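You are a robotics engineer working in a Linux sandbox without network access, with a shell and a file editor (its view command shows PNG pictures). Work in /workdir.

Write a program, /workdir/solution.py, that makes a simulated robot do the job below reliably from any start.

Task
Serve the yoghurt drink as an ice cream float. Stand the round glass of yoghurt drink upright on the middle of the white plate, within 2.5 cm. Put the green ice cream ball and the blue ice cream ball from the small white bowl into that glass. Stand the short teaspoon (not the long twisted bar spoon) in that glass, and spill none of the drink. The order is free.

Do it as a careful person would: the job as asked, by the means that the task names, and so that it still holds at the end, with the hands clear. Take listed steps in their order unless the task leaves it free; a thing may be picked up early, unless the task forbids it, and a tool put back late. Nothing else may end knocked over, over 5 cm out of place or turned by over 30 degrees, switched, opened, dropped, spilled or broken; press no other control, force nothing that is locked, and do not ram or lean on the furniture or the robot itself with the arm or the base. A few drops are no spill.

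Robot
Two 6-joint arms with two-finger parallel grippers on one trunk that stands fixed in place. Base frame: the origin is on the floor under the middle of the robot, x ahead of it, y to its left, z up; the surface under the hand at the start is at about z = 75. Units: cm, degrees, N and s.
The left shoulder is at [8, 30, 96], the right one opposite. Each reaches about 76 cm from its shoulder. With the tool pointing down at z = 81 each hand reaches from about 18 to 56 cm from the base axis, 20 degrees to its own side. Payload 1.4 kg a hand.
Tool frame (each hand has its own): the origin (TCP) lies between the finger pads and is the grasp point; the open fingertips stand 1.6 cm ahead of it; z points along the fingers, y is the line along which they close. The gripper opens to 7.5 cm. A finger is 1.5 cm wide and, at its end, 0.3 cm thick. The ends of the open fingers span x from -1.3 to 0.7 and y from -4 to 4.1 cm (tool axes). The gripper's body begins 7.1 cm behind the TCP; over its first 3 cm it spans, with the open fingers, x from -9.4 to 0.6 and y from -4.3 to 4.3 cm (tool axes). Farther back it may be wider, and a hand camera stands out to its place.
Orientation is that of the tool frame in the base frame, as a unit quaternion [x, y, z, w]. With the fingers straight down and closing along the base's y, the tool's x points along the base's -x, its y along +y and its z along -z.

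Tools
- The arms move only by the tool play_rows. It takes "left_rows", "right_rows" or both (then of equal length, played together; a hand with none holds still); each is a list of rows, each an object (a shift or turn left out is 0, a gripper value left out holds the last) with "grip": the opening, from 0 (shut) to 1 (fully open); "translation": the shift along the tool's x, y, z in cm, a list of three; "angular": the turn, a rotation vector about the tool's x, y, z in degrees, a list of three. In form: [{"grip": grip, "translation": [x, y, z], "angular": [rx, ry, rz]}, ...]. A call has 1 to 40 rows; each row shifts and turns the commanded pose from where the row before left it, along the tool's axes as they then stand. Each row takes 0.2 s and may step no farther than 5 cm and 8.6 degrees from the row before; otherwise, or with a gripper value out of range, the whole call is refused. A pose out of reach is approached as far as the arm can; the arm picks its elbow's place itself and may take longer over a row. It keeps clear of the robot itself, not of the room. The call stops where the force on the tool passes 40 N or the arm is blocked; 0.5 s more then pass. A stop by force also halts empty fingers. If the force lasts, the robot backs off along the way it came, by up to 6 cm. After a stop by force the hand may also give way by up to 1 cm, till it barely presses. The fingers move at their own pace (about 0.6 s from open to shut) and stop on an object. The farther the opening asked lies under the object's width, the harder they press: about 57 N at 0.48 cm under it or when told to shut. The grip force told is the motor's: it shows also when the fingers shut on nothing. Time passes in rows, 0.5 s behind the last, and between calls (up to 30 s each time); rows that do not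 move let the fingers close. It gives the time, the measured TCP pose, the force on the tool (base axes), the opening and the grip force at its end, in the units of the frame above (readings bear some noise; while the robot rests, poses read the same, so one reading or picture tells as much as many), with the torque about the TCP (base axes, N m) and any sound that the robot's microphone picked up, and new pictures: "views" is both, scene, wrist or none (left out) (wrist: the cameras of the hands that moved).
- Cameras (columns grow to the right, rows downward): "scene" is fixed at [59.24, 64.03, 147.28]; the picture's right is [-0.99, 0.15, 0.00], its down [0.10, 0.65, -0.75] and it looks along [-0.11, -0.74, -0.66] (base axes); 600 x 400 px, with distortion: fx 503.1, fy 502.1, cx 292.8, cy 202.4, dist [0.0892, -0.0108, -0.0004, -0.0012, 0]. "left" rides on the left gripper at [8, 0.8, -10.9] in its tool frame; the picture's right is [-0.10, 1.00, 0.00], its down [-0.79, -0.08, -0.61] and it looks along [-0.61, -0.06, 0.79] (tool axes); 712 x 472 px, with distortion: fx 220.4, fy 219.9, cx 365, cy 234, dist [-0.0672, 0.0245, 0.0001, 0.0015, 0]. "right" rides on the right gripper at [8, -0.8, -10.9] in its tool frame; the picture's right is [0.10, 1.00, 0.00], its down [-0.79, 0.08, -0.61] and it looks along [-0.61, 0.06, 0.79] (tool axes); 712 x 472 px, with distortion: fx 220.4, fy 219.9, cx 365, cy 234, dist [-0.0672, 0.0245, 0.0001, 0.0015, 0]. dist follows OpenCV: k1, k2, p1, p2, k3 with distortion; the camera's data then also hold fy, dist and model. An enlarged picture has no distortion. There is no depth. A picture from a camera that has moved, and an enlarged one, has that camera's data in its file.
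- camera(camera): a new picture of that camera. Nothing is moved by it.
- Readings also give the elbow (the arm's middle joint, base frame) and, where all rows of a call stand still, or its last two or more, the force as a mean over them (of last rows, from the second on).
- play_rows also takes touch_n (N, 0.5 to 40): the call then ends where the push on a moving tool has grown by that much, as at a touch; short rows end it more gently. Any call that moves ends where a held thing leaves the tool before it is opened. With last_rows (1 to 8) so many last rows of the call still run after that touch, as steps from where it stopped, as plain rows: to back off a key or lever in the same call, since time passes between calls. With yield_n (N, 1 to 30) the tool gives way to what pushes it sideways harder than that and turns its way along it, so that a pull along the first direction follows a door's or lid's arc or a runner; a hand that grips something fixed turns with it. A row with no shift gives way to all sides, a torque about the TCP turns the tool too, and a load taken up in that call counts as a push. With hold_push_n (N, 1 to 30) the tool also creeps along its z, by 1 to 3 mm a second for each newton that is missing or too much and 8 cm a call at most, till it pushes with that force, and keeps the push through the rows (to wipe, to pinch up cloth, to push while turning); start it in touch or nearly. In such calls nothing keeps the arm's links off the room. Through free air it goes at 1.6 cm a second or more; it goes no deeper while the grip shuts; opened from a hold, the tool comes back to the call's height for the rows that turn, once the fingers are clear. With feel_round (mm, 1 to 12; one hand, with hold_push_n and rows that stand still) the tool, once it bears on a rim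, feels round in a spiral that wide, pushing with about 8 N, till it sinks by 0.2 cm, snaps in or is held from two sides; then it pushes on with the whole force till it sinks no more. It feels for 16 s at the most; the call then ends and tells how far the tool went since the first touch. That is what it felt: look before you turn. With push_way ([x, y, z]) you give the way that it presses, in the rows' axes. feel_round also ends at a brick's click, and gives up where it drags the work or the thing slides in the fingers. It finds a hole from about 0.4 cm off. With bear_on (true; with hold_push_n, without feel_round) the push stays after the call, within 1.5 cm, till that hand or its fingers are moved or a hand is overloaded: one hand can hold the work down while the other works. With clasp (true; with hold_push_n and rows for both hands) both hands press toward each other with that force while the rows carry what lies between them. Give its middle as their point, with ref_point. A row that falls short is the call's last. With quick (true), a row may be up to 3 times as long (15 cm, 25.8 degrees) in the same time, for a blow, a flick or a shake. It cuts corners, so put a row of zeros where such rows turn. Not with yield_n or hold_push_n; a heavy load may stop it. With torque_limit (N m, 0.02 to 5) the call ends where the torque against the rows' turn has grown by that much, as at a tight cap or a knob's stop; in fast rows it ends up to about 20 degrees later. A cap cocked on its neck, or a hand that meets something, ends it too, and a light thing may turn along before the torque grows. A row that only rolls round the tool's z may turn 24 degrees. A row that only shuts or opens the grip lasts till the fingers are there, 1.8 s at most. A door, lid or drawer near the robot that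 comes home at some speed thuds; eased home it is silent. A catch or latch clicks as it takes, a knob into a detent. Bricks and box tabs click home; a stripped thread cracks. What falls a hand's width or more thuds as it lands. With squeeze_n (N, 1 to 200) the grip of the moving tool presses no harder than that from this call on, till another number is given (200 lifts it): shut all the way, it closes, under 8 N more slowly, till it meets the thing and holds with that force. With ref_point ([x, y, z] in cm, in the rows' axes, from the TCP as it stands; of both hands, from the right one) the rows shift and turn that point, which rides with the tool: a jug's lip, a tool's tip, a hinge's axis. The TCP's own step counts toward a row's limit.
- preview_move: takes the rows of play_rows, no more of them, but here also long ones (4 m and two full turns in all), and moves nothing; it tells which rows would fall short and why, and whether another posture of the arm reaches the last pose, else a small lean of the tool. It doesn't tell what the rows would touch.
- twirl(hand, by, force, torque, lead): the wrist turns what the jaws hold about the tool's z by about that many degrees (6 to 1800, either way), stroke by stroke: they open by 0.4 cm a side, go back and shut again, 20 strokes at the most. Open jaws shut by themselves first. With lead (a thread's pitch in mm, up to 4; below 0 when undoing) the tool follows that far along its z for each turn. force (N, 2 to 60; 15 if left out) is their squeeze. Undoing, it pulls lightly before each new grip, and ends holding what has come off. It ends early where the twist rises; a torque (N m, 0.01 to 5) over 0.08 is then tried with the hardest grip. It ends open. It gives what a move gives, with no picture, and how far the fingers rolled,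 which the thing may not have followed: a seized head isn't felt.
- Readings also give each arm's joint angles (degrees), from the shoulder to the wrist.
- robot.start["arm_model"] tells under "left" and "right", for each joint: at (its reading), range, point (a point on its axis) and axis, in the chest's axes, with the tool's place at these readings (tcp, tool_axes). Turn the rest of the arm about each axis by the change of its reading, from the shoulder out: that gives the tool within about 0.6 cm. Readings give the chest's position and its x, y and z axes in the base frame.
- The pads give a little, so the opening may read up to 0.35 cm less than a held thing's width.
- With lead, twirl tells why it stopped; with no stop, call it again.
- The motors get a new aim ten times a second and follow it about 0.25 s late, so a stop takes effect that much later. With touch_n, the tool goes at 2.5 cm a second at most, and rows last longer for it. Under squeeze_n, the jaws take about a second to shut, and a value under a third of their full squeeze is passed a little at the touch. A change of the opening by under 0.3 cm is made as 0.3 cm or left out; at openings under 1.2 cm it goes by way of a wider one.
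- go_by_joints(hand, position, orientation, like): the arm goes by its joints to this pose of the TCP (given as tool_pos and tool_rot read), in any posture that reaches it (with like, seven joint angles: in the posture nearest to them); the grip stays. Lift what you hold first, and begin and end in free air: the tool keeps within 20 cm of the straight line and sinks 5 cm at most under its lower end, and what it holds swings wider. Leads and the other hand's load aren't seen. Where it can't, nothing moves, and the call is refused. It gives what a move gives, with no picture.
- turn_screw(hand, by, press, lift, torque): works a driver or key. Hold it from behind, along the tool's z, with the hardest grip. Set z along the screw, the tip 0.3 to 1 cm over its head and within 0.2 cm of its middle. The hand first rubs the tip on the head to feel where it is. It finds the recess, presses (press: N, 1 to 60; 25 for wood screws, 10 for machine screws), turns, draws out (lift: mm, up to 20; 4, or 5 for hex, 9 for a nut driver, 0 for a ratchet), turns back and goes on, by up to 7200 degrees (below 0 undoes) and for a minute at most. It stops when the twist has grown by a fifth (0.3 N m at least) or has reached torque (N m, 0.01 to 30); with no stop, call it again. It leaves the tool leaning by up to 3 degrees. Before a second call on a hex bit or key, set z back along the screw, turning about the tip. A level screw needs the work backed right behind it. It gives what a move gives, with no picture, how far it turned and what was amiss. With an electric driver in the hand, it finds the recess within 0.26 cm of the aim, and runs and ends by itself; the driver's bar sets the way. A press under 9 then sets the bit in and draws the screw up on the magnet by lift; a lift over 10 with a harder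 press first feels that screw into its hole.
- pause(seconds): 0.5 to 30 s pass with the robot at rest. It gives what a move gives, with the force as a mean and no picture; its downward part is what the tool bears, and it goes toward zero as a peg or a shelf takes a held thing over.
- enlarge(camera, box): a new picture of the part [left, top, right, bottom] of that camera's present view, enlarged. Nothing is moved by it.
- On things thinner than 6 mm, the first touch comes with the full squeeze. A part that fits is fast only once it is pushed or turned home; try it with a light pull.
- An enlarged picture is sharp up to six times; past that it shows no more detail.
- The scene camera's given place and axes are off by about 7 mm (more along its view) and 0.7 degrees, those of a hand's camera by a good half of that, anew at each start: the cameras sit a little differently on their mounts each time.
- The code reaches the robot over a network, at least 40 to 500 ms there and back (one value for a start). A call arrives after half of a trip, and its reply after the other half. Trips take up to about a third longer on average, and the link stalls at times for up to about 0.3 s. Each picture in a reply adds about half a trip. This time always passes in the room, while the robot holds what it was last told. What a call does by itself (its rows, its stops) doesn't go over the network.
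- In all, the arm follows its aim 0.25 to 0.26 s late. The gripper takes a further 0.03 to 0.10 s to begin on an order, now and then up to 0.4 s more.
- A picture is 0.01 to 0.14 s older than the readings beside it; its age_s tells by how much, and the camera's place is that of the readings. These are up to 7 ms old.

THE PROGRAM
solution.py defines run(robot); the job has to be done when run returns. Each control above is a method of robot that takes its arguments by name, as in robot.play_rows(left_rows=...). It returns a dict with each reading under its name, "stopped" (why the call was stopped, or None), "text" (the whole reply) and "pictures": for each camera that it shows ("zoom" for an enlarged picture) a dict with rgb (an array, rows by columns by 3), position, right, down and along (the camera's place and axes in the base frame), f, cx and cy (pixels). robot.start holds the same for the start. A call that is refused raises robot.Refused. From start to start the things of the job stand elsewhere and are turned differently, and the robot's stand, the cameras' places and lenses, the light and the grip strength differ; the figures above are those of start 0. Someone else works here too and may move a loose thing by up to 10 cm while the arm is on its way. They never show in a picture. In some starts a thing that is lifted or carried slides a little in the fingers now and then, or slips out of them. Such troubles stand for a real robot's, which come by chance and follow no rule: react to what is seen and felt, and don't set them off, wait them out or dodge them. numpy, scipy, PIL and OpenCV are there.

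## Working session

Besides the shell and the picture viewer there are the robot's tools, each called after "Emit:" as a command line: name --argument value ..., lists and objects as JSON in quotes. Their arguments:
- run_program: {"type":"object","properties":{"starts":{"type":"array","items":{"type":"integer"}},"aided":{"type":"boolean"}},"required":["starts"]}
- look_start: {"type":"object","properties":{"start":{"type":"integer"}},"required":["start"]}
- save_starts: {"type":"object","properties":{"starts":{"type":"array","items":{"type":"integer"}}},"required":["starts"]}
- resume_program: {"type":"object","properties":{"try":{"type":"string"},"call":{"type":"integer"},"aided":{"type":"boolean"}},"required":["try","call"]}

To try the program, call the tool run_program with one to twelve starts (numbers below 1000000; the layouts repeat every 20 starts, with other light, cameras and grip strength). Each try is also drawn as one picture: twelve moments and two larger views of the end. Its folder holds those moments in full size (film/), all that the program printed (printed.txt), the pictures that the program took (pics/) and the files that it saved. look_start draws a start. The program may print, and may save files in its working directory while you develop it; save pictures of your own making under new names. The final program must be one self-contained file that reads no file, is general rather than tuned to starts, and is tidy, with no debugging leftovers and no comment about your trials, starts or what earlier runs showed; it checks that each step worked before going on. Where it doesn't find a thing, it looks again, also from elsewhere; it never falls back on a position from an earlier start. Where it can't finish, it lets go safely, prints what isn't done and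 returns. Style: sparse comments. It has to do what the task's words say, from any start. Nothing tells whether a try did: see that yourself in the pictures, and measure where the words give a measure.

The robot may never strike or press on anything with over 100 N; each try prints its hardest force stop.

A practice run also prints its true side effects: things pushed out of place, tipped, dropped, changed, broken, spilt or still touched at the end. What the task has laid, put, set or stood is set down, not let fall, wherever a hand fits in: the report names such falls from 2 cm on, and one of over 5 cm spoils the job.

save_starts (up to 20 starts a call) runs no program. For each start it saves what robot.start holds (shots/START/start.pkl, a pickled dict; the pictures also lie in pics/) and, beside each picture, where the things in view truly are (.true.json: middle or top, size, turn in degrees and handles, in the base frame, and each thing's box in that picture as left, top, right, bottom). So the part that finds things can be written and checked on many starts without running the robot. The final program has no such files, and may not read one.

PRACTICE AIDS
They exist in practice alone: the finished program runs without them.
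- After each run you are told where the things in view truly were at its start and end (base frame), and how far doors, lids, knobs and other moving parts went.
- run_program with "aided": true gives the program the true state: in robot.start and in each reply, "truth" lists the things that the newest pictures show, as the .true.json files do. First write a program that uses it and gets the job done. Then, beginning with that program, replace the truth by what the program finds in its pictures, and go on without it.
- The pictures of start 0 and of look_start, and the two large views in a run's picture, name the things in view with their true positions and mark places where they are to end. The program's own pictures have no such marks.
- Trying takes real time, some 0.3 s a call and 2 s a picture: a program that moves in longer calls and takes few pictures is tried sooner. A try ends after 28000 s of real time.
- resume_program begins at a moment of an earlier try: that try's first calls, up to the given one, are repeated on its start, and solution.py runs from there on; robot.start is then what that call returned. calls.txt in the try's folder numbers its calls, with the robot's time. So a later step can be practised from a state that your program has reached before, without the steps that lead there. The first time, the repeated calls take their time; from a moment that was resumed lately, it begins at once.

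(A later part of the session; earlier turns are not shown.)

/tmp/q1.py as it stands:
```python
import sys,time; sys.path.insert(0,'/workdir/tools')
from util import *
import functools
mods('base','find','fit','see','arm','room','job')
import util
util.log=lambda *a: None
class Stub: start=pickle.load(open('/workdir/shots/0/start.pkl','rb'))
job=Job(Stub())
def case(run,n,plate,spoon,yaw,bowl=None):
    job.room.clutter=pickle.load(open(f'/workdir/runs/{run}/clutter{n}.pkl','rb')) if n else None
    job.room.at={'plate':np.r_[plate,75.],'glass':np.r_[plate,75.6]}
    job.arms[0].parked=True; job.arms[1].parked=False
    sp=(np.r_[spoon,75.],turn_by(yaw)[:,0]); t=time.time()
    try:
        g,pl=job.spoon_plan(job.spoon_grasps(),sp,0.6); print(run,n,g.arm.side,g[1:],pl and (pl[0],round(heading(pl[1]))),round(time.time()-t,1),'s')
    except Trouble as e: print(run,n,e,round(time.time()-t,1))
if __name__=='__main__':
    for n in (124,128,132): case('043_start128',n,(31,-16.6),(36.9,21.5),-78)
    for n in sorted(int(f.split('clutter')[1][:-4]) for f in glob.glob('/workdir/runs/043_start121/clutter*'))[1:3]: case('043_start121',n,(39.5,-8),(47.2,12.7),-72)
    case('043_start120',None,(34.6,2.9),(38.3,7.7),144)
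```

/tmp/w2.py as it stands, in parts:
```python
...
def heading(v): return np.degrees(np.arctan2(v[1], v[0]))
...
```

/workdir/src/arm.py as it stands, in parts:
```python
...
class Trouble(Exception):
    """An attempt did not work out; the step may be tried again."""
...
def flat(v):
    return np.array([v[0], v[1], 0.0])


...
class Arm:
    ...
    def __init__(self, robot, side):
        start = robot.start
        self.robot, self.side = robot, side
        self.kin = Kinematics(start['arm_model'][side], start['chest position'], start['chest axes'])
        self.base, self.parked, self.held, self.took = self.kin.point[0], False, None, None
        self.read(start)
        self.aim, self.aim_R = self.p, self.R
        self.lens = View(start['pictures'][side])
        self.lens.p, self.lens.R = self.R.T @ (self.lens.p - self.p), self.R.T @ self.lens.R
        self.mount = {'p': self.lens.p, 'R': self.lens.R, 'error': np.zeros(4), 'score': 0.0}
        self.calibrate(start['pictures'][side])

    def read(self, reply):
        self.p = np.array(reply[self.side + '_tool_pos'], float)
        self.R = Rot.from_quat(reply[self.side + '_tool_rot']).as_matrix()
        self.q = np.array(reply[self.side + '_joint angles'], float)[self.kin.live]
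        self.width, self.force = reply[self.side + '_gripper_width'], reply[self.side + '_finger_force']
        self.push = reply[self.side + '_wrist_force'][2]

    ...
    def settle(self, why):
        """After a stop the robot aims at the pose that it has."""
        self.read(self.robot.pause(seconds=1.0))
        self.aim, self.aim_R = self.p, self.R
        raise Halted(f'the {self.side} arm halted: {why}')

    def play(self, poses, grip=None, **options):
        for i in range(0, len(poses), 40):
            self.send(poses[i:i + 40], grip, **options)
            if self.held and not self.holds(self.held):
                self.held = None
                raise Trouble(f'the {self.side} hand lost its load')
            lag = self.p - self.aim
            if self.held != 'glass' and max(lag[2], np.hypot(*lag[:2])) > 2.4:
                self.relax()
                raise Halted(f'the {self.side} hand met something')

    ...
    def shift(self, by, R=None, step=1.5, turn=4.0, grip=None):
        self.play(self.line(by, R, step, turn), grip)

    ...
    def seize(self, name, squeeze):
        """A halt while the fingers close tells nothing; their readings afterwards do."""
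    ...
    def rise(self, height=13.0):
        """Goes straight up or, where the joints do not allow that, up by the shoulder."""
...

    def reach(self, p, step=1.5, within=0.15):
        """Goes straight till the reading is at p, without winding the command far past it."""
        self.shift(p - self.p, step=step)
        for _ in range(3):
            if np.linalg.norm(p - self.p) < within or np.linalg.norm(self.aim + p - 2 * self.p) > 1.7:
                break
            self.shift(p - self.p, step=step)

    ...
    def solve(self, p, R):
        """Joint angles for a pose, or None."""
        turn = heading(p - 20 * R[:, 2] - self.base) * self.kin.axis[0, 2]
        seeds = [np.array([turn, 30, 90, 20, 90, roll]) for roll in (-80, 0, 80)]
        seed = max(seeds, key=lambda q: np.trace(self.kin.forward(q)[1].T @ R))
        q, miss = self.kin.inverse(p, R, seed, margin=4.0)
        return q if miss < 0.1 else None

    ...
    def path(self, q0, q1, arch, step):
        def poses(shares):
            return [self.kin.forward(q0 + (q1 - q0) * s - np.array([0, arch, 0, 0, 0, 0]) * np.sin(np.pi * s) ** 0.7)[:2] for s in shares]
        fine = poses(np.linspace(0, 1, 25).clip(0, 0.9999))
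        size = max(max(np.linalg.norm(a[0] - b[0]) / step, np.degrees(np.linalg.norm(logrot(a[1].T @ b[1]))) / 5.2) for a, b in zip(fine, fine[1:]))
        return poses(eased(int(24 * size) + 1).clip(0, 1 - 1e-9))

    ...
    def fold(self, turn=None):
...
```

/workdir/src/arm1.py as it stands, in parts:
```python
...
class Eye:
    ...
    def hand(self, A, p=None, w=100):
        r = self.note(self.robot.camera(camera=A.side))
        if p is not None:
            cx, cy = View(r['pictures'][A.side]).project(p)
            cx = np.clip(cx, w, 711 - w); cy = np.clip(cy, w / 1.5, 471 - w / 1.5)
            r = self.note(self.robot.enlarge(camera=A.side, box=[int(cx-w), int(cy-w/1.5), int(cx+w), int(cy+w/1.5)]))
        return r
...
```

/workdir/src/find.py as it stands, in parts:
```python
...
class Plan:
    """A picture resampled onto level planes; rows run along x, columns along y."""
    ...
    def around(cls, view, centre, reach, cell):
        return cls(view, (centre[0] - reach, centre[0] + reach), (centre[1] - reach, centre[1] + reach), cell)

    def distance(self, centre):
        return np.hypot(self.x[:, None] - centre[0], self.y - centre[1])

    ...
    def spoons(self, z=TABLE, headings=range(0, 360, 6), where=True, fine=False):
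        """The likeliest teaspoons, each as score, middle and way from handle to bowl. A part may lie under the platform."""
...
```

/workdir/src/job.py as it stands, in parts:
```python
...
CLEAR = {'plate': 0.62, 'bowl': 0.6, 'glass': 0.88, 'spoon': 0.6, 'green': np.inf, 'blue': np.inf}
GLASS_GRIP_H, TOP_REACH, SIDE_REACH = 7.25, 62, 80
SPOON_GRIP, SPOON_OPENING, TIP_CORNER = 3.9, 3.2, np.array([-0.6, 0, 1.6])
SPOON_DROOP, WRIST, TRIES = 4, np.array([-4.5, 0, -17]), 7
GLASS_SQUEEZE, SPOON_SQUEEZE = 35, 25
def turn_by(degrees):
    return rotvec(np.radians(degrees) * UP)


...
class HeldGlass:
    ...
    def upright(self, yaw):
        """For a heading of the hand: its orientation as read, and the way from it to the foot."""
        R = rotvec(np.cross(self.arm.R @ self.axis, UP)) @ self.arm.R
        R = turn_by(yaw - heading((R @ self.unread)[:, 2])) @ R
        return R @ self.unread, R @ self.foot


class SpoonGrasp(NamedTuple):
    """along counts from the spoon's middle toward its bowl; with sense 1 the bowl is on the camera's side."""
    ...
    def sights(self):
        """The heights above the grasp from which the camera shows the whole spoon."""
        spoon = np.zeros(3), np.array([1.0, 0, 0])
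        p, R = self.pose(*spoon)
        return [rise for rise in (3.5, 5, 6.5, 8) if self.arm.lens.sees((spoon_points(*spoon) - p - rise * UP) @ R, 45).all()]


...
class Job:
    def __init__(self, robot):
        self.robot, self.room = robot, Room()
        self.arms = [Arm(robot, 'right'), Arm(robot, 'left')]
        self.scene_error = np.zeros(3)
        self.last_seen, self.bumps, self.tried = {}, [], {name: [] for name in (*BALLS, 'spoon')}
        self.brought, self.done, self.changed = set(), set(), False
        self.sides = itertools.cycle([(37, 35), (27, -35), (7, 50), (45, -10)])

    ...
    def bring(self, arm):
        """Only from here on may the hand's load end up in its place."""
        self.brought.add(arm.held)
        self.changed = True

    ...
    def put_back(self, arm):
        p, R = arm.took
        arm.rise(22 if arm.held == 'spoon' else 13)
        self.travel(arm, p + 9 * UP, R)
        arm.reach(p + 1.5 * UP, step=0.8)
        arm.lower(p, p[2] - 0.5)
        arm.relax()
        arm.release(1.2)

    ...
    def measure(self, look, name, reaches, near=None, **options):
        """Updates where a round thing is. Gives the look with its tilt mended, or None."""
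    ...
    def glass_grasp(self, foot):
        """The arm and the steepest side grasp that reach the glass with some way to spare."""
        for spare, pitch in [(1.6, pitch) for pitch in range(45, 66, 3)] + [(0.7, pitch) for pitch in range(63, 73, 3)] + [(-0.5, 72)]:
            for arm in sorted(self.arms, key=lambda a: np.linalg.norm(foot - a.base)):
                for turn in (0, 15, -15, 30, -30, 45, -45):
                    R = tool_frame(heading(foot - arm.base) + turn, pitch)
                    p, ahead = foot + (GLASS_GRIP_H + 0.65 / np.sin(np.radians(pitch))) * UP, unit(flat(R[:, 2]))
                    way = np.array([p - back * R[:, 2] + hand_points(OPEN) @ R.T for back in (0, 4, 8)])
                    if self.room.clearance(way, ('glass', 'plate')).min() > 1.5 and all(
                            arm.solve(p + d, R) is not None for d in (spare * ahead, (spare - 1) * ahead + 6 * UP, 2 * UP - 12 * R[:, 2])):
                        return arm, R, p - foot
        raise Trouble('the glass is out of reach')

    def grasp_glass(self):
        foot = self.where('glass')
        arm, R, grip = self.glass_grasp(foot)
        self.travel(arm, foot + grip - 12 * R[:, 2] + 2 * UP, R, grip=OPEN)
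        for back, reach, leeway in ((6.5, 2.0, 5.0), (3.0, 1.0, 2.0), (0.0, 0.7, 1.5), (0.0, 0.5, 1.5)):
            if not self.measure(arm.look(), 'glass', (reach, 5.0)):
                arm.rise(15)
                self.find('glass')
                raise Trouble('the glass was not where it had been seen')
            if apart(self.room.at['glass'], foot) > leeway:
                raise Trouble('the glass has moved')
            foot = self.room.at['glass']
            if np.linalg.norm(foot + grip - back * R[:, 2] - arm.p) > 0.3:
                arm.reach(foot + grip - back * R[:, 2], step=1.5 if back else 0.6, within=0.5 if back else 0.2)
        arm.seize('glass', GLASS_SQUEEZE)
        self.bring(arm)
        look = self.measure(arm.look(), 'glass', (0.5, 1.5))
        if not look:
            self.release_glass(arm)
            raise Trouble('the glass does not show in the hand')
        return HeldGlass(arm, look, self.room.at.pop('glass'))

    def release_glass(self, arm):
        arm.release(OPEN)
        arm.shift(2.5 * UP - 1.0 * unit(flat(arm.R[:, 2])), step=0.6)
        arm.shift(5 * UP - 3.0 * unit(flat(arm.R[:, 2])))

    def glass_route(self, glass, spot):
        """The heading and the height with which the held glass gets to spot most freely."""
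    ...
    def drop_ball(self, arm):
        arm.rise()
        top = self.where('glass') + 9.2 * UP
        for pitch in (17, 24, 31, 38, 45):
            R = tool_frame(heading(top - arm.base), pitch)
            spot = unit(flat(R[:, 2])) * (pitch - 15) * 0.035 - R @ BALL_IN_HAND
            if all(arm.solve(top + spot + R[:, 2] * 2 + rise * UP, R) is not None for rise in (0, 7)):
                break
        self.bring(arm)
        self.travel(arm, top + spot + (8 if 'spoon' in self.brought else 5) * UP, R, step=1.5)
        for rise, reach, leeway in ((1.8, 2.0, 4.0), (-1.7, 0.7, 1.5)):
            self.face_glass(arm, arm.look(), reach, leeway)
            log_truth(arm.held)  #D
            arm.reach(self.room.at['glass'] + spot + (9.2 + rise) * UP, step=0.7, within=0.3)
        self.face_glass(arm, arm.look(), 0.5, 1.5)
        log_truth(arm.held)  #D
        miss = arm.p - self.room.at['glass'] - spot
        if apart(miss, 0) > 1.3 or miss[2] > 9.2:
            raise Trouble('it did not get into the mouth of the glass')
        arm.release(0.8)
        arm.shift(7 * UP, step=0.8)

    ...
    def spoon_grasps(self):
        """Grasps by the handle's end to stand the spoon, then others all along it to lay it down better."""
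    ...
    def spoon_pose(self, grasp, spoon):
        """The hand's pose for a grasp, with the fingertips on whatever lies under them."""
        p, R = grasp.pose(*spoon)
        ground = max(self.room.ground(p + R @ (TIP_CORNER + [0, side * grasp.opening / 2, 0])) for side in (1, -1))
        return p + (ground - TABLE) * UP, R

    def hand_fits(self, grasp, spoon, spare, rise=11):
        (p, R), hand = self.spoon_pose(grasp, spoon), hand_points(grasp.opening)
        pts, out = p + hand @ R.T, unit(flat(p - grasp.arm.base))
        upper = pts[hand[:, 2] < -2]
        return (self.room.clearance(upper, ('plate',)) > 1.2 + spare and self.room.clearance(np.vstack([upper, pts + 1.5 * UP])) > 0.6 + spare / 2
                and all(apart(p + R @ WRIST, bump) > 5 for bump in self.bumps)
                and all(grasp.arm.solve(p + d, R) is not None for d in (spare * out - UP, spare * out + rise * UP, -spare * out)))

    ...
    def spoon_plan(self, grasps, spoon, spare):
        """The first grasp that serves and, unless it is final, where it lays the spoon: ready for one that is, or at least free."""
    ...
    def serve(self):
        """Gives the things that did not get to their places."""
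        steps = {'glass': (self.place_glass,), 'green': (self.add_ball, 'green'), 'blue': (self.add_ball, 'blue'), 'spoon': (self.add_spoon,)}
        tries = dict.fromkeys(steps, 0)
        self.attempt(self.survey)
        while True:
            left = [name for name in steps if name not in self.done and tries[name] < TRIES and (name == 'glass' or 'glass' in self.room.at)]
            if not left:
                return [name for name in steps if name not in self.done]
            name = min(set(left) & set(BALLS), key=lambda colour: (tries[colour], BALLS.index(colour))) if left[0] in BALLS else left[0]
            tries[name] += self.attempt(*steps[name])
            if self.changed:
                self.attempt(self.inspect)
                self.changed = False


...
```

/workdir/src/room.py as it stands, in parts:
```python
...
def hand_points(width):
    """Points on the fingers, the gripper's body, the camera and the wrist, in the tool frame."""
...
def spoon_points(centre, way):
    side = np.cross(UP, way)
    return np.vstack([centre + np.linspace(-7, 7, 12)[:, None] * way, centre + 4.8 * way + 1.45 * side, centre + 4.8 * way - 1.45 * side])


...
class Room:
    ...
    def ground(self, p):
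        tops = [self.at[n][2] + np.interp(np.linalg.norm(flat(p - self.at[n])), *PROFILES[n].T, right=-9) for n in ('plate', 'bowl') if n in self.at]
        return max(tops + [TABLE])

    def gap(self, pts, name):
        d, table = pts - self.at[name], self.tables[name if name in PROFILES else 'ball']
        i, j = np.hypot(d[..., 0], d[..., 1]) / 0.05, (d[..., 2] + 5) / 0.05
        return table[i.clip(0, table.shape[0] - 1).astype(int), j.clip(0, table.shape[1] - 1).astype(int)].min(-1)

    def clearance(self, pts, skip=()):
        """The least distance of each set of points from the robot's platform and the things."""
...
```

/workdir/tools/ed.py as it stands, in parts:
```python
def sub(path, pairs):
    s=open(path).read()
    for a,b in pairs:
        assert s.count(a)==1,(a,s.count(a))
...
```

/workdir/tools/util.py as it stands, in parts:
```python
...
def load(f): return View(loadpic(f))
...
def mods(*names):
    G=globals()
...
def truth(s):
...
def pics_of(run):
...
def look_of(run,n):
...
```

View /tmp/a.png

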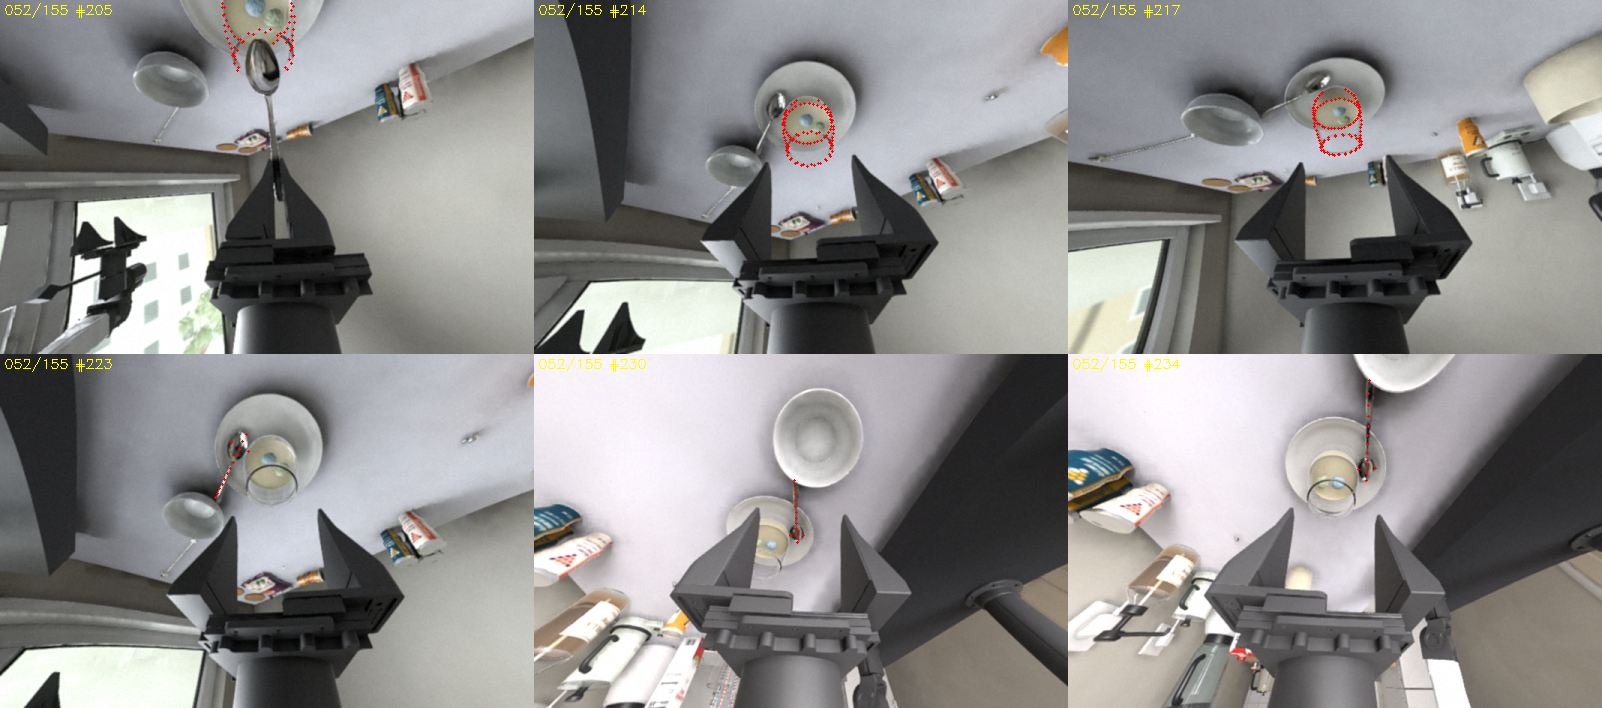

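```bash
cd /workdir && cat > /tmp/w3.py <<'E'
exec(open('/tmp/q1.py').read().split("if __name__")[0])
F=pickle.load(open('/workdir/runs/052_start155/fits.pkl','rb')); T=F[-1]['truth']
for k,v in T.items(): print(k,v['centre'],v['yaw'],v.get('tilt'),v['foot_top_z'])
job.room.at={'plate':np.r_[T['plate']['centre'][:2],75.],'glass':np.r_[T['glass']['centre'][:2],75.6],'bowl':np.r_[T['bowl']['centre'][:2],75.]}
job.room.clutter=None
for xy,yaw in (((34.0,-2.1),106),((34.31,-3.37),102),((33.06,0.88),107),((33.69,-0.36),108),((33.9,-1.5),106)):
    sp=(np.r_[xy,75.],turn_by(yaw)[:,0]); t=time.time()
    for spare in (0.6,0.25):
        G=[g for g in job.spoon_grasps() if job.hand_fits(g,sp,spare)]
        plan=job.spoon_plan(job.spoon_grasps(),sp,spare)
        print(xy,spare,len(G),[(g.arm.side[0],)+g[1:5] for g in G[:6]], plan and (plan[0].arm.side,plan[0][1:],plan[1]))
E
python3 /tmp/w3.py; cat /tmp/q3.py | head -50
```

```text
plate [37.6, 4.3, 76.0] 179.0 0 [75.0, 77.0]
bowl [34.0, -14.0, 77.3] -90.0 0 [75.0, 79.7]
glass [37.9, 4.2, 80.2] -106.0 0 [75.6, 84.8]
spoon [34.0, -2.1, 77.0] 106.0 16 [75.0, 78.9]
green [39.7, 5.1, 78.6] -122.0 41 [76.7, 80.5]
blue [37.1, 4.8, 78.6] -55.0 89 [76.9, 80.3]
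(34.0, -2.1) 0.6 0 [] None
(34.0, -2.1) 0.25 1 [('r', -1, -24, -1, -11)] ('right', (-1, -24, -1, -11, False), (array([26. ,  5.9, 75. ]), array([0.07, 1.  , 0.  ])))
(34.31, -3.37) 0.6 0 [] None
(34.31, -3.37) 0.25 2 [('l', 1.5, 0, 1, -18), ('r', 1.5, -24, -1, -18)] ('right', (1.5, -24, -1, -18, False), (array([26.31,  8.63, 75.  ]), array([0.14, 0.99, 0.  ])))
(33.06, 0.88) 0.6 0 [] None
(33.06, 0.88) 0.25 2 [('r', -3.9, -24, -1, -11), ('r', -3.9, -24, -1, -18)] ('right', (-3.9, -24, -1, -11, False), (array([25.06,  0.88, 75.  ]), array([-0.6,  0.8,  0. ])))
(33.69, -0.36) 0.6 0 [] None
(33.69, -0.36) 0.25 0 [] None
(33.9, -1.5) 0.6 0 [] None
(33.9, -1.5) 0.25 0 [] None
import os; os.environ['OMP_NUM_THREADS']='1'; os.environ['OPENBLAS_NUM_THREADS']='1'
exec(open('/tmp/q1.py').read().split("def case")[0])
from multiprocessing import Pool
def world(s):
    T=truth(s); pl=np.array(T['side plate']['centre'][:2])
    job.room.at={'plate':np.r_[pl,75.],'glass':np.r_[pl,75.6]}
    if 'small bowl' in T: job.room.at['bowl']=np.r_[T['small bowl']['centre'][:2],75.]
    circles=[]
    if 'mug' in T:
        c=np.array(T['mug']['centre'][:2]); w=turn_by(T['mug']['yaw'])[:2,0]; circles+=[(c-1.9*w,3.9),(c+3*w,1),(c+4.7*w,1)]
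    if 'tall glass' in T: circles.append((np.array(T['tall glass']['centre'][:2]),3.2))
    if 'paper straw' in T: circles.append((np.array(T['paper straw']['centre'][:2]),3.5))
    return T,pl,circles
def one(k):
    rng=np.random.default_rng(k); s=k%20; T,pl,circles=world(s); job.room.clutter=None
    for _ in range(1000):
        a=rng.uniform(0,2*np.pi); d=np.array([np.cos(a),np.sin(a)])
        if MODE=='plate':
            c=np.r_[pl+rng.uniform(4,11)*d,75]; way=turn_by(rng.uniform(0,360))[:,0]
            pts=spoon_points(c,way)
            if np.hypot(*(pts[:,:2]-pl).T).min()>3.6 and pts[:,0].min()>16: break
        else:
            c=np.r_[T['teaspoon']['centre'][:2]+rng.uniform(5,10)*d,75]; way=turn_by(T['teaspoon']['yaw']+rng.uniform(-8,8))[:,0]
            pts=spoon_points(c,way)
            if np.hypot(*(pts[:,:2]-pl).T).min()>8.8 and all(np.hypot(*(pts[:,:2]-q).T).min()>r+0.8 for q,r in circles) and c[0]>17: break
    x,y=np.arange(-26,26,.25)+c[0],np.arange(-26,26,.25)+c[1]; dist=lambda q: np.hypot(x[:,None]-q[0],y-q[1])
    busy=np.zeros((len(x),len(y)),bool)
    for q,r in circles:
        for e in (0,1.5,3): busy|=dist(q+[e,0])<r+0.7
    for p in pts: busy&=dist(p)>2
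    job.room.clutter=(np.array([x[0],y[0]]),.25,distance_transform_edt(~busy)*.25) if busy.any() else None
    job.arms[0].parked=True; job.arms[1].parked=False; t=time.time()
    for spare in (0.6,0.25):
        plan=job.spoon_plan(job.spoon_grasps(),(c,way),spare)
        if plan: g=plan[0]; return k,spare,g.arm.side,g[1:],c,heading(way),pl,time.time()-t
    return k,None,None,None,c,heading(way),pl,time.time()-t
MODE=sys.argv[1]
if __name__=='__main__':
    with Pool(2) as p: R=p.map(one,range(int(sys.argv[2])),1)
    from collections import Counter
    print(Counter((r[1],r[3] and ('final' if r[3][4] else r[3][0])) for r in R), 'time',np.percentile([r[-1] for r in R],[50,90,100]))
    for r in R:
        if r[1] is None: print(r[0],r[4][:2],round(r[5]),'plate',r[6],round(r[7]))
```

```bash
cd /workdir && sed -n 40,60p tools/util.py; ls -d runs/*/fits.pkl | cut -d/ -f2 | cut -c1-3 | uniq -c | tr '\n' ' '; du -sh runs
```

```text
    L.p,L.R,L.tool,L.tcp,L.width=f['p'],f['R'],f['tool'],f['tcp'],f['width']
    L.blurs={}
    h,w=f.get('shape',(472,712)); L.open=np.unpackbits(f['open'])[:h*w].reshape(h,w).astype(bool)
    return L,F
def rawlook(run,n,width=7.5):
    """A Look from a final run's picture (no fits.pkl)."""
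    run=run.replace('_','_start') if 'start' not in run else run
    f=pics_of(run)[n]; side='left' if 'left' in f else 'right'
    st=pickle.load(open('/workdir/shots/0/start.pkl','rb'))
    R=Rot.from_quat(st[side+'_tool_rot']).as_matrix(); p=np.array(st[side+'_tool_pos'])
    v=View(st['pictures'][side]); mount={'p':R.T@(v.p-p),'R':R.T@v.R,'error':np.zeros(4)}
    mount['error'],sc=Look(loadpic(f'/workdir/runs/{run}/pics/000_{side}'),mount,7.5).mount_error()
    return Look(loadpic(f),mount,width)
      3 010      12 011      12 013       6 015       3 025       3 026       6 027       3 031       2 032       4 033       6 034       2 035       6 036       8 038       3 041      12 043       3 044       1 046       1 047       1 048       8 050       8 051      10 052 1.6G	runs
```

```bash
cd /workdir && cat >> /tmp/w3.py <<'E'
sp=(np.r_[34.0,-2.1,75.],turn_by(106)[:,0])
rows=[]
for arm in job.arms:
  for along in (-5.5,-3.9,-2.5,-1,0.3,1.5):
    for slant in (-24,-12,-6,0,12,24):
      for sense in (1,-1):
        for bank in (0,11,-11,18,-18):
            g=SpoonGrasp(arm,along,slant,sense,bank)
            if not g.sights(): continue
            (p,R),hand=job.spoon_pose(g,sp),hand_points(g.opening); pts=p+hand@R.T; upper=pts[hand[:,2]<-2]
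            a=job.room.clearance(upper,('plate',)); b=job.room.clearance(np.vstack([upper,pts+1.5*UP]))
            if a>0.8 and b>0.3 and arm.solve(p,R) is not None: rows.append((round(min(a-1.2,2*(b-.6)),2),arm.side,along,slant,sense,bank,round(a,2),round(b,2)))
for r in sorted(rows,reverse=True)[:25]: print(r)
E
python3 /tmp/w3.py | tail -25
```

```text
(np.float64(0.33), 'right', -1, -24, -1, -11, np.float64(1.53), np.float64(1.03))
(np.float64(0.31), 'left', 0.3, 0, 1, -18, np.float64(1.51), np.float64(0.91))
(np.float64(0.28), 'right', 0.3, -24, -1, -18, np.float64(1.73), np.float64(0.74))
(np.float64(0.23), 'right', -1, 0, 1, 0, np.float64(1.43), np.float64(1.12))
(np.float64(0.23), 'left', -1, 0, 1, 0, np.float64(1.43), np.float64(1.12))
(np.float64(0.2), 'right', -1, -12, -1, -18, np.float64(1.4), np.float64(1.05))
(np.float64(0.17), 'right', -1, -24, -1, -18, np.float64(1.37), np.float64(1.05))
(np.float64(0.13), 'left', -1, -6, 1, -11, np.float64(1.47), np.float64(0.67))
(np.float64(0.01), 'left', -1, 0, 1, -11, np.float64(1.21), np.float64(0.76))
(np.float64(0.0), 'right', 0.3, 12, 1, 0, np.float64(1.2), np.float64(0.95))
(np.float64(0.0), 'left', 0.3, 12, 1, 0, np.float64(1.2), np.float64(0.95))
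(np.float64(0.0), 'left', 0.3, -6, 1, -18, np.float64(1.2), np.float64(0.86))
(np.float64(-0.08), 'right', -1, 12, 1, 18, np.float64(1.12), np.float64(0.9))
(np.float64(-0.15), 'left', 0.3, 0, 1, -11, np.float64(1.05), np.float64(0.95))
(np.float64(-0.2), 'right', 0.3, 12, 1, -11, np.float64(1.0), np.float64(1.0))
(np.float64(-0.2), 'right', -1, 0, 1, 11, np.float64(1.0), np.float64(1.0))
(np.float64(-0.2), 'left', 0.3, 12, 1, -11, np.float64(1.0), np.float64(1.0))
(np.float64(-0.2), 'left', -1, 0, 1, 11, np.float64(1.0), np.float64(1.0))
(np.float64(-0.24), 'right', 0.3, 24, 1, 18, np.float64(0.96), np.float64(0.95))
(np.float64(-0.24), 'right', 0.3, -12, -1, -18, np.float64(0.96), np.float64(0.89))
(np.float64(-0.28), 'left', -1, -6, 1, -18, np.float64(1.56), np.float64(0.46))
(np.float64(-0.29), 'right', 0.3, -24, -1, -11, np.float64(0.91), np.float64(0.91))
(np.float64(-0.3), 'right', -1, -6, -1, -18, np.float64(0.9), np.float64(0.9))
(np.float64(-0.31), 'right', -1, 12, 1, 11, np.float64(0.89), np.float64(0.89))
(np.float64(-0.31), 'left', -1, 0, 1, -18, np.float64(0.89), np.float64(0.56))
```

```bash
cd /workdir && sed -i 's/for spare in (0.6,0.25):/for spare in (0.6,0.2,-0.3,-0.6):/' /tmp/q3.py && timeout 550 python3 /tmp/q3.py plate 100
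```

```text
Counter({(0.6, -1): 27, (0.6, -3.9): 17, (None, None): 12, (0.6, 1.5): 11, (0.6, 4.8): 7, (-0.3, 4.8): 4, (-0.3, 1.5): 3, (0.6, -5.5): 2, (-0.6, -3.9): 2, (0.2, -5.5): 2, (-0.3, -5.5): 2, (0.2, 1.5): 2, (-0.3, -3.9): 2, (-0.6, -1): 1, (-0.3, -1): 1, (0.2, -1): 1, (-0.6, 4.8): 1, (0.6, 'final'): 1, (0.2, 'final'): 1, (0.2, 4.8): 1}) time [ 1.72  6.07 16.1 ]
6 [28.82  6.14] -54 plate [25.7  3.1] 2
11 [ 29.25 -14.56] -176 plate [ 34. -10.] 3
17 [33.88 -1.14] -159 plate [31.   3.1] 16
22 [23.2  -0.78] 32 plate [26.8 -4.8] 2
26 [23.46 -6.33] -163 plate [25.7  3.1] 4
57 [28.07 -3.56] -57 plate [31.   3.1] 3
60 [32.71  6.54] 20 plate [34.6  2.8] 3
62 [ 19.66 -10.66] -79 plate [26.8 -4.8] 3
86 [18.48 -3.92] -89 plate [25.7  3.1] 2
88 [ 27.86 -24.31] 44 plate [ 31.1 -16.3] 3
92 [22.75  4.92] 126 plate [26.4  7.6] 3
97 [27.78 -3.15] -173 plate [31.   3.1] 3
```

```bash
cd /workdir && cat > /tmp/s1.py <<'E'
import os; os.environ['OMP_NUM_THREADS']='1'; os.environ['OPENBLAS_NUM_THREADS']='1'
import sys,time; sys.path.insert(0,'/workdir/tools')
from util import *
mods('base','find','fit','see','arm','room')
cv2.setNumThreads(1)
from multiprocessing import Pool
def cases():
    out=[]
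    for d in sorted(glob.glob('/workdir/runs/0[345]*/fits.pkl')):
        run=d.split('/')[-2]
        if run[:3] in ('051','046','047','048'): continue
        try: F=pickle.load(open(d,'rb'))
        except Exception: continue
        seen=set()
        for f in F:
            t=f['truth'].get('spoon')
            if f['name']=='spoon' and t and 'shape' in f and f['n'] not in seen and t['centre'][2]<78.5:
                seen.add(f['n']); out.append((run,f['n']))
    return out
def one(c):
    run,n=c
    L,F=look_of(run,n); t=F[0]['truth']['spoon']; tc=np.array(t['centre'])
    z=L.tool[:,2]; near=L.tcp+z*(75-L.tcp[2])/z[2]
    if L.tcp[2]<85: near=tc.copy()
    plan=Plan.around(L,near,24,0.125); res=[]
    for fine in (True,False):
        tr,fa=0,(0,None)
        for score,centre,way in plan.spoons(75+max(0,tc[2]-75.7),range(0,360,6),plan.distance(near)<13,fine):
            d=centre-tc; dh=abs((heading(way)-t['yaw']+180)%360-180)
            if abs(d[:2]@way[:2])<4 and abs(np.cross(d,way)[2])<3 and dh<20: tr=max(tr,score)
            elif score>fa[0]: fa=(score,centre[:2].round(1),round(heading(way)))
        res+=[tr,fa]
    return run,n,round(L.tcp[2],1),round(apart(near,tc),1),tc,res
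def apart(a,b): return np.linalg.norm(flat(a-b))
if __name__=='__main__':
    C=cases(); print(len(C))
    with Pool(2) as p: R=p.map(one,C,2)
    pickle.dump(R,open(sys.argv[1],'wb'))
E
(time timeout 570 python3 /tmp/s1.py /tmp/s1a.pkl) 2>&1 | tail -5
```

```text
405

real	9m30.014s
user	0m0.356s
sys	0m0.073s
```

```bash
cd /workdir && pkill -f s1.py; cat > /tmp/s1b.py <<'E'
exec(open('/tmp/s1.py').read().split("if __name__")[0])
C=cases(); t=time.time(); print(one(C[-1]),time.time()-t); t=time.time(); print(one(C[-30]),time.time()-t)
E
timeout 200 python3 /tmp/s1b.py
```

```text
('052_start157', 148, np.float64(80.3), np.float64(0.0), array([31.3, 25.1, 75.7]), [0.7669108510017395, (0.21561622619628906, array([29.6, 31.4]), 108), 0.7236790657043457, (0.39540258049964905, array([18.8, 28.5]), 156)]) 10.65456771850586
('052_start154', 120, np.float64(91.6), np.float64(0.9), array([24.2, 15.3, 75.7]), [0.735116720199585, (0.5310288667678833, array([15.3, 15. ]), -12), 0.7294861078262329, (0.41569599509239197, array([15.3, 12.8]), 12)]) 10.084510326385498
```

```bash
cd /workdir && sed -i "s/and t\['centre'\]\[2\]<78.5:/and t['centre'][2]<78.5 and f['tcp'][2]>89.5:/" /tmp/s1.py && (nohup python3 /tmp/s1.py /tmp/s1a.pkl > /tmp/s1a.log 2>&1 &) ; sleep 20; cat /tmp/s1a.log; cp -r src /workdir/bak/v11_src; cat tools/ed.py; cat build.sh
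```

```text
161
def sub(path, pairs):
    s=open(path).read()
    for a,b in pairs:
        assert s.count(a)==1,(a,s.count(a))
        s=s.replace(a,b)
    open(path,'w').write(s)
#!/bin/bash
# build.sh [final]
cd /workdir/src
if [ "$1" = final ]; then cat base.py find.py fit.py see.py arm.py room.py job.py | grep -v '#D$' > ../solution.py
else cat base.py find.py fit.py see.py arm.py room.py dev.py job.py > ../solution.py; fi
python3 -m py_compile ../solution.py && wc -l ../solution.py
```

```bash
cd /workdir && python3 - <<'E'
import sys; sys.path.insert(0,'tools')
from ed import sub
sub('src/arm.py',[
("self.base, self.parked, self.held, self.took = self.kin.point[0], False, None, None",
 "self.base, self.held, self.took = self.kin.point[0], None, None\n        self.parked = self.adrift = False"),
('''        """After a stop the robot aims at the pose that it has."""
        self.read(self.robot.pause(seconds=1.0))
        self.aim, self.aim_R = self.p, self.R
''','''        """After a stop the robot aims at about the pose that it has."""
        self.read(self.robot.pause(seconds=1.0))
        self.aim, self.aim_R, self.adrift = self.p, self.R, True
'''),
("if self.held != 'glass' and max(lag[2], np.hypot(*lag[:2])) > 2.4:",
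 "if self.held != 'glass' and max(lag[2], np.hypot(*lag[:2])) > 2.4 + 1.5 * self.adrift:"),
('''    def reach(self, p, step=1.5, within=0.15):
        """Goes straight till the reading is at p, without winding the command far past it."""
''','''    def withdraw(self):
        """Goes up. After a stop it also folds, since it then rests close to the commanded pose and so tells it."""
        self.rise()
        if self.adrift:
            self.fold()
            self.aim, self.aim_R, self.adrift = self.p, self.R, False

    def reach(self, p, step, within):
        """Goes straight till the reading is at p, without winding the command far past it."""
'''),
('''                break
            self.shift(p - self.p, step=step)
''','''                break
            self.shift(p - self.p, step=min(step, 0.25))
'''),
])
sub('src/room.py',[
('''    def gap(self, pts, name):''','''    def level(self, centre, way):
        """The height at which the middle of a spoon comes to lie."""
        tops = [self.ground(p) for p in spoon_points(centre, way)[:12]]
        return (max(tops[:6]) + max(tops[6:])) / 2

    def gap(self, pts, name):'''),
])
sub('src/job.py',[
("GLASS_GRIP_H, TOP_REACH, SIDE_REACH = 7.25, 62, 80","GLASS_GRIP_H, TOP_REACH, SIDE_REACH = 7.45, 62, 80"),
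("self.last_seen, self.bumps, self.tried = {}, [], {name","self.last_seen, self.bumps, self.picks, self.tried = {}, [], [], {name"),
("arm.reach(p + 1.5 * UP, step=0.8)","arm.reach(p + 1.5 * UP, step=0.8, within=0.3)"),
('''        """The arm and the steepest side grasp that reach the glass with some way to spare."""
        for spare, pitch in [(1.6, pitch) for pitch in range(45, 66, 3)] + [(0.7, pitch) for pitch in range(63, 73, 3)] + [(-0.5, 72)]:
''','''        """The arm and the steepest side grasp that reach the glass with some way to spare, since a stretched arm sways."""
        for pitch, spare in zip(range(45, 73, 3), (4, 4, 4, 4, 4, 4, 2.5, 1.5, 0.7, -0.5)):
'''),
('''        for back, reach, leeway in ((6.5, 2.0, 5.0), (3.0, 1.0, 2.0), (0.0, 0.7, 1.5), (0.0, 0.5, 1.5)):''',
 '''        for back, step, reach, leeway in ((6.5, 1.5, 2.0, 5.0), (3.0, 1.0, 1.0, 2.0), (0.0, 0.5, 0.7, 1.5), (0.0, 0.2, 0.5, 1.5)):'''),
('''            if np.linalg.norm(foot + grip - back * R[:, 2] - arm.p) > 0.3:
                arm.reach(foot + grip - back * R[:, 2], step=1.5 if back else 0.6, within=0.5 if back else 0.2)
        arm.seize('glass', GLASS_SQUEEZE)
        self.bring(arm)
        look = self.measure(arm.look(), 'glass', (0.5, 1.5))
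        if not look:
            self.release_glass(arm)
            raise Trouble('the glass does not show in the hand')
        return HeldGlass''','''            if np.linalg.norm(foot + grip - back * R[:, 2] - arm.p) > 0.4:
                arm.reach(foot + grip - back * R[:, 2], step, within=0.5)
        try:
            arm.seize('glass', GLASS_SQUEEZE)
            self.bring(arm)
            look = self.measure(arm.look(), 'glass', (0.5, 1.5))
            if not look:
                raise Trouble('the glass does not show in the hand')
        except Trouble:
            self.release_glass(arm)
            raise
        return HeldGlass'''),
('''                arm.rise()
            except Trouble as trouble:
                print(trouble)''','''                arm.withdraw()
            except Trouble as trouble:
                print(trouble)'''),
('''            left = [name for name in steps if name not in self.done and tries[name] < TRIES and (name == 'glass' or 'glass' in self.room.at)]
''','''            at_hand = 'glass' in self.room.at and min(apart(self.room.at['glass'], arm.base) for arm in self.arms) < TOP_REACH
            left = [name for name in steps if name not in self.done and tries[name] < TRIES and (at_hand or name == 'glass')]
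'''),
])
E
cat /tmp/s1a.log; ls -la /tmp/s1a.pkl; cat /tmp/q4.py | head -40
```

```text
161
exec(open('/tmp/q1.py').read().split("def case")[0])
job.room.clutter=None
pl=(34.6,2.8)
job.room.at={'plate':np.r_[pl,75.],'glass':np.r_[pl,75.6],'bowl':np.r_[34,-24,75.]}
job.arms[0].parked=True; job.arms[1].parked=False
sp=(np.r_[38.6,7.1,75.],turn_by(145)[:,0])
places=job.spoon_places(sp); print(len(places))
stands=functools.cache(lambda g: job.spoon_entry(g) is not None)
finals=[g for g in job.spoon_grasps() if g.final and g.slant>=20]
@functools.cache
def ready(k):
    c,w=places[k]
    return any(all(job.hand_fits(g,(c,turn_by(e)@w),1.5) for e in (-9,9)) and stands(g) for g in finals)
for g in job.spoon_grasps():
    if job.hand_fits(g,sp,0.25):
        n1=[k for k in range(len(places)) if job.hand_fits(g,places[k],0.75,5)]
        n2=[k for k in n1 if ready(k)]
        n3=[k for k in n2 if job.way_is_free(g,sp,places[k],0.25)]
        n4=[k for k in n1 if job.way_is_free(g,sp,places[k],0.25)]
        print(g.arm.side,g[1:],len(n1),len(n2),len(n3),len(n4),flush=True)ls: cannot access '/tmp/s1a.pkl': No such file or directory
```

```bash
cd /workdir && cat > /tmp/w4.py <<'E'
exec(open('/tmp/q1.py').read().split("def case")[0])
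class G(HeldGlass):
    def __init__(s,arm,foot): s.arm,s.origin,s.unread=arm,foot,np.eye(3); s.foot,s.axis=arm.R.T@(foot-arm.p),arm.R.T@UP
for s in range(20):
    T=truth(s); at=lambda n: np.r_[T[n]['centre'][:2],75.]
    job.room.clutter=None; job.room.at={'plate':at('side plate'),'glass':at('round glass')}
    if 'small bowl' in T: job.room.at['bowl']=at('small bowl')
    foot=job.room.at['glass']
    arm,R,grip=job.glass_grasp(foot); arm.p,arm.R,arm.width=foot+grip,R,7.1
    q=arm.solve(arm.p,R); del job.room.at['glass']; g=G(arm,foot); spot=job.room.at['plate']+0.6*UP
    try:
        yaw,h=job.glass_route(g,spot); Rr,hang=g.upright(yaw); end=spot-hang
        gap=job.room.clearance(end+hand_points(7.1)@Rr.T,('plate',)); gp=job.room.gap(end+hand_points(7.1)@Rr.T,'plate')
        print(s,arm.side,foot[:2],'pitch',round(np.degrees(np.arccos(-R[2,2]))),'elbow',round(q[2]),'| plate',spot[:2],'turn',round(yaw-heading(spot-arm.base)),'gap',round(gap,1),round(gp,1),'h',round(h,1),arm.solve(end,Rr).round())
    except Trouble as e: print(s,arm.side,foot[:2],round(np.degrees(np.arccos(-R[2,2]))),spot,e)
E
python3 /tmp/w4.py
```

```text
0 right [70.2 -5.9] pitch 63 elbow 62 | plate [34.6  2.8] turn 0 gap 5.5 5.8 h 86.4 [ 49.  22. 143. -47.  90.  -0.]
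1 right [ 70.2 -10.9] pitch 57 elbow 61 | plate [39.3 -7.4] turn 0 gap 7.2 6.6 h 86.4 [ 34.  14. 146. -37.  90.  -0.]
2 right [70.2 -5.9] pitch 63 elbow 62 | plate [26.8 -4.8] turn 20 gap 2.7 5.8 h 86.4 [ 38.   6. 164. -50.  62. -16.]
3 right [75.2 -5.9] pitch 69 elbow 39 | plate [37.  -3.1] turn 0 gap 6.8 4.8 h 86.3 [ 41.  23. 153. -64.  90.  -0.]
4 right [70.2 -5.9] pitch 63 elbow 62 | plate [44.4 -6. ] turn -10 gap 4.9 5.8 h 86.4 [ 36.  24. 138. -44. 102.   6.]
5 right [70.2 -5.9] pitch 63 elbow 62 | plate [47.7 -2.7] turn 0 gap 4.7 5.8 h 86.4 [ 33.  30. 127. -40.  90.  -0.]
6 left [70.2  4.1] pitch 63 elbow 58 | plate [25.7  3.1] turn -45 gap 4.4 5.8 h 86.4 [ 33.  11. 149. -19.  36. -45.]
7 right [75.2 -5.9] pitch 69 elbow 39 | plate [41.7 -7. ] turn 0 gap 4.9 4.8 h 86.3 [ 33.  24. 149. -62.  90.  -0.]
8 right [ 70.2 -15.9] pitch 54 elbow 62 | plate [ 31.1 -16.3] turn 30 gap 3.9 6.5 h 86.5 [ 13.  -6. 162. -19.  55. -31.]
9 left [71.5 34.9] pitch 54 elbow 62 | plate [46.5 14.2] turn 0 gap 12.9 6.5 h 86.5 [ 21.  19. 135. -28.  90.  -0.]
10 left [70.2  4.1] pitch 63 elbow 58 | plate [25.4  2.5] turn -45 gap 4.2 5.8 h 86.4 [ 35.  12. 148. -19.  36. -45.]
11 right [ 70.2 -10.9] pitch 57 elbow 61 | plate [ 34. -10.] turn 10 gap 4.1 6.6 h 86.4 [ 31.   4. 158. -39.  77.  -8.]
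12 left [70.2  4.1] pitch 63 elbow 58 | plate [26.4  7.6] turn -45 gap 4.4 5.8 h 86.4 [ 25.   6. 154. -17.  34. -49.]
13 left [70.2  4.1] pitch 63 elbow 58 | plate [33.   7.6] turn -10 gap 4.0 5.8 h 86.4 [ 34.  10. 162. -54.  76.  -7.]
14 right [ 70.2 -10.9] pitch 57 elbow 61 | plate [27.4 -4.3] turn 30 gap 4.6 6.6 h 86.4 [ 36.   5. 154. -27.  54. -28.]
15 left [70.2  4.1] pitch 63 elbow 58 | plate [37.6  4.3] turn 0 gap 6.8 5.8 h 86.4 [ 39.  18. 150. -50.  90.  -0.]
16 right [70.2 -0.9] pitch 63 elbow 50 | plate [41.2  2.1] turn -10 gap 6.1 5.8 h 86.4 [ 46.  28. 132. -41. 102.   6.]
17 left [70.2  4.1] pitch 63 elbow 58 | plate [31.   3.1] turn -10 gap 3.6 5.8 h 86.4 [ 42.  12. 158. -52.  76.  -7.]
18 right [70.2 -5.9] pitch 63 elbow 62 | plate [34. -5.] turn 0 gap 3.6 5.8 h 86.4 [ 42.  13. 157. -53.  90.  -0.]
19 right [70.2 -5.9] pitch 63 elbow 62 | plate [25.7 -0.1] turn 30 gap 3.3 5.8 h 86.4 [ 42.  12. 153. -40.  51. -24.]
```

```bash
cd /workdir && sed -i 's/(4, 4, 4, 4, 4, 4, 2.5, 1.5, 0.7, -0.5)/(3, 3, 3, 3, 3, 3, 2, 1.5, 0.7, -0.5)/' src/job.py && python3 /tmp/w4.py | cut -c1-110; ls -la /tmp/s1a.pkl
```

```text
0 right [70.2 -5.9] pitch 60 elbow 57 | plate [34.6  2.8] turn 0 gap 5.4 6.3 h 86.4 [ 49.  20. 140. -41.  90. 
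1 right [ 70.2 -10.9] pitch 54 elbow 55 | plate [39.3 -7.4] turn 0 gap 7.3 6.5 h 86.5 [ 34.  14. 143. -31.  90
2 right [70.2 -5.9] pitch 60 elbow 57 | plate [26.8 -4.8] turn 30 gap 3.0 6.3 h 86.4 [ 35.   5. 158. -34.  52.
3 right [75.2 -5.9] pitch 69 elbow 39 | plate [37.  -3.1] turn 0 gap 6.8 4.8 h 86.3 [ 41.  23. 153. -64.  90. 
4 right [70.2 -5.9] pitch 60 elbow 57 | plate [44.4 -6. ] turn -10 gap 5.1 6.3 h 86.4 [ 36.  23. 135. -38. 102
5 right [70.2 -5.9] pitch 60 elbow 57 | plate [47.7 -2.7] turn 0 gap 4.9 6.3 h 86.4 [ 33.  30. 124. -34.  90. 
6 left [70.2  4.1] pitch 60 elbow 53 | plate [25.7  3.1] turn -45 gap 4.5 6.3 h 86.4 [ 35.  10. 147. -14.  39.
7 right [75.2 -5.9] pitch 69 elbow 39 | plate [41.7 -7. ] turn 0 gap 4.9 4.8 h 86.3 [ 33.  24. 149. -62.  90. 
8 right [ 70.2 -15.9] pitch 51 elbow 56 | plate [ 31.1 -16.3] turn 30 gap 3.9 6.6 h 86.5 [ 14.  -7. 159. -14. 
9 left [71.5 34.9] pitch 51 elbow 56 | plate [46.5 14.2] turn 0 gap 12.9 6.6 h 86.5 [ 21.  19. 132. -22.  90. 
10 left [70.2  4.1] pitch 60 elbow 53 | plate [25.4  2.5] turn -45 gap 4.4 6.3 h 86.4 [ 36.  11. 146. -14.  39
11 right [ 70.2 -10.9] pitch 54 elbow 55 | plate [ 34. -10.] turn 10 gap 4.1 6.5 h 86.5 [ 31.   3. 156. -32.  
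12 left [70.2  4.1] pitch 60 elbow 53 | plate [26.4  7.6] turn -45 gap 4.6 6.3 h 86.4 [ 26.   5. 153. -12.  37
13 left [70.2  4.1] pitch 60 elbow 53 | plate [33.   7.6] turn -10 gap 3.9 6.3 h 86.4 [ 34.   7. 159. -46.  77
14 right [ 70.2 -10.9] pitch 54 elbow 55 | plate [27.4 -4.3] turn 30 gap 4.8 6.5 h 86.5 [ 37.   4. 152. -21.  
15 left [70.2  4.1] pitch 60 elbow 53 | plate [37.6  4.3] turn 0 gap 6.7 6.3 h 86.4 [ 39.  16. 147. -43.  90. 
16 right [70.2 -0.9] pitch 63 elbow 50 | plate [41.2  2.1] turn -10 gap 6.1 5.8 h 86.4 [ 46.  28. 132. -41. 10
17 left [70.2  4.1] pitch 60 elbow 53 | plate [31.   3.1] turn -10 gap 3.5 6.3 h 86.4 [ 42.  10. 156. -45.  77
18 right [70.2 -5.9] pitch 60 elbow 57 | plate [34. -5.] turn 0 gap 3.5 6.3 h 86.4 [ 42.  11. 155. -46.  90.  
19 right [70.2 -5.9] pitch 60 elbow 57 | plate [25.7 -0.1] turn 30 gap 3.5 6.3 h 86.4 [ 43.  11. 151. -33.  53ls: cannot access '/tmp/s1a.pkl': No such file or directory
```

```bash
cd /workdir && for i in $(seq 57); do [ -f /tmp/s1a.pkl ] && break; sleep 10; done; ls -la /tmp/s1a.pkl; top -bn1 | head -10 | tail -4
```

```text
  PID USER      PR  NI    VIRT    RES    SHR S  %CPU  %MEM     TIME+ COMMAND
   41 root      20   0       0      0      0 S   5.0   0.0   0:00.38 kcompactd0
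    1 root      10 -10   65360  13276  10036 S   0.0   0.3   0:41.37 process_a+
    2 root      20   0       0      0      0 S   0.0   0.0   0:00.00 kthreaddls: cannot access '/tmp/s1a.pkl': No such file or directory
```

```bash
cd /workdir && ps aux | grep s1.py | head; cat /tmp/s1a.log; free -m; dmesg 2>/dev/null | tail -3
```

```text
agent     4460  0.0  0.0   4320  2684 ?        S    09:26   0:00 grep s1.py
161
multiprocessing.pool.RemoteTraceback: 
"""
Traceback (most recent call last):
  File "/tmp/s1.py", line 22, in one
    L,F=look_of(run,n); t=F[0]['truth']['spoon']; tc=np.array(t['centre'])
        ~~~~~~~^^^^^^^
  File "/workdir/tools/util.py", line 39, in look_of
    L=Look.__new__(Look); View.__init__(L,loadpic(pics_of(run)[n]))
                                                  ~~~~~~~~~~~~^^^
KeyError: 150
"""

The above exception was the direct cause of the following exception:

Traceback (most recent call last):
  File "/tmp/s1.py", line 37, in <module>
    with Pool(2) as p: R=p.map(one,C,2)
                         ~~~~~^^^^^^^^^
KeyError: 150
               total        used        free      shared  buff/cache   available
Mem:            3984         255        3808          13          90        3729
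Swap:              0           0           0
```

```bash
cd /workdir && python3 - <<'E'
s=open('/tmp/s1.py').read()
s=s.replace("        seen=set()\n","        seen=set(); P=pics_of(run)\n").replace("and 'shape' in f and","and 'shape' in f and f['n'] in P and run[:3] not in ('042','045') and")
s=s.replace("with Pool(2) as p: R=p.map(one,C,2)","R=[]\n    with Pool(2) as p:\n        for r in p.imap_unordered(safe,C):\n            if r: R.append(r); pickle.dump(R,open(sys.argv[1]+'.part','wb'))")
s=s.replace("def apart(","def safe(c):\n    try: return one(c)\n    except Exception as e: print(c,repr(e),flush=True)\ndef apart(")
open('/tmp/s1.py','w').write(s)
E
(nohup python3 /tmp/s1.py /tmp/s1a.pkl > /tmp/s1a.log 2>&1 &); sleep 560; cat /tmp/s1a.log; python3 -c "
import pickle;print(len(pickle.load(open('/tmp/s1a.pkl.part','rb'))))"
```

```text
61
61
```

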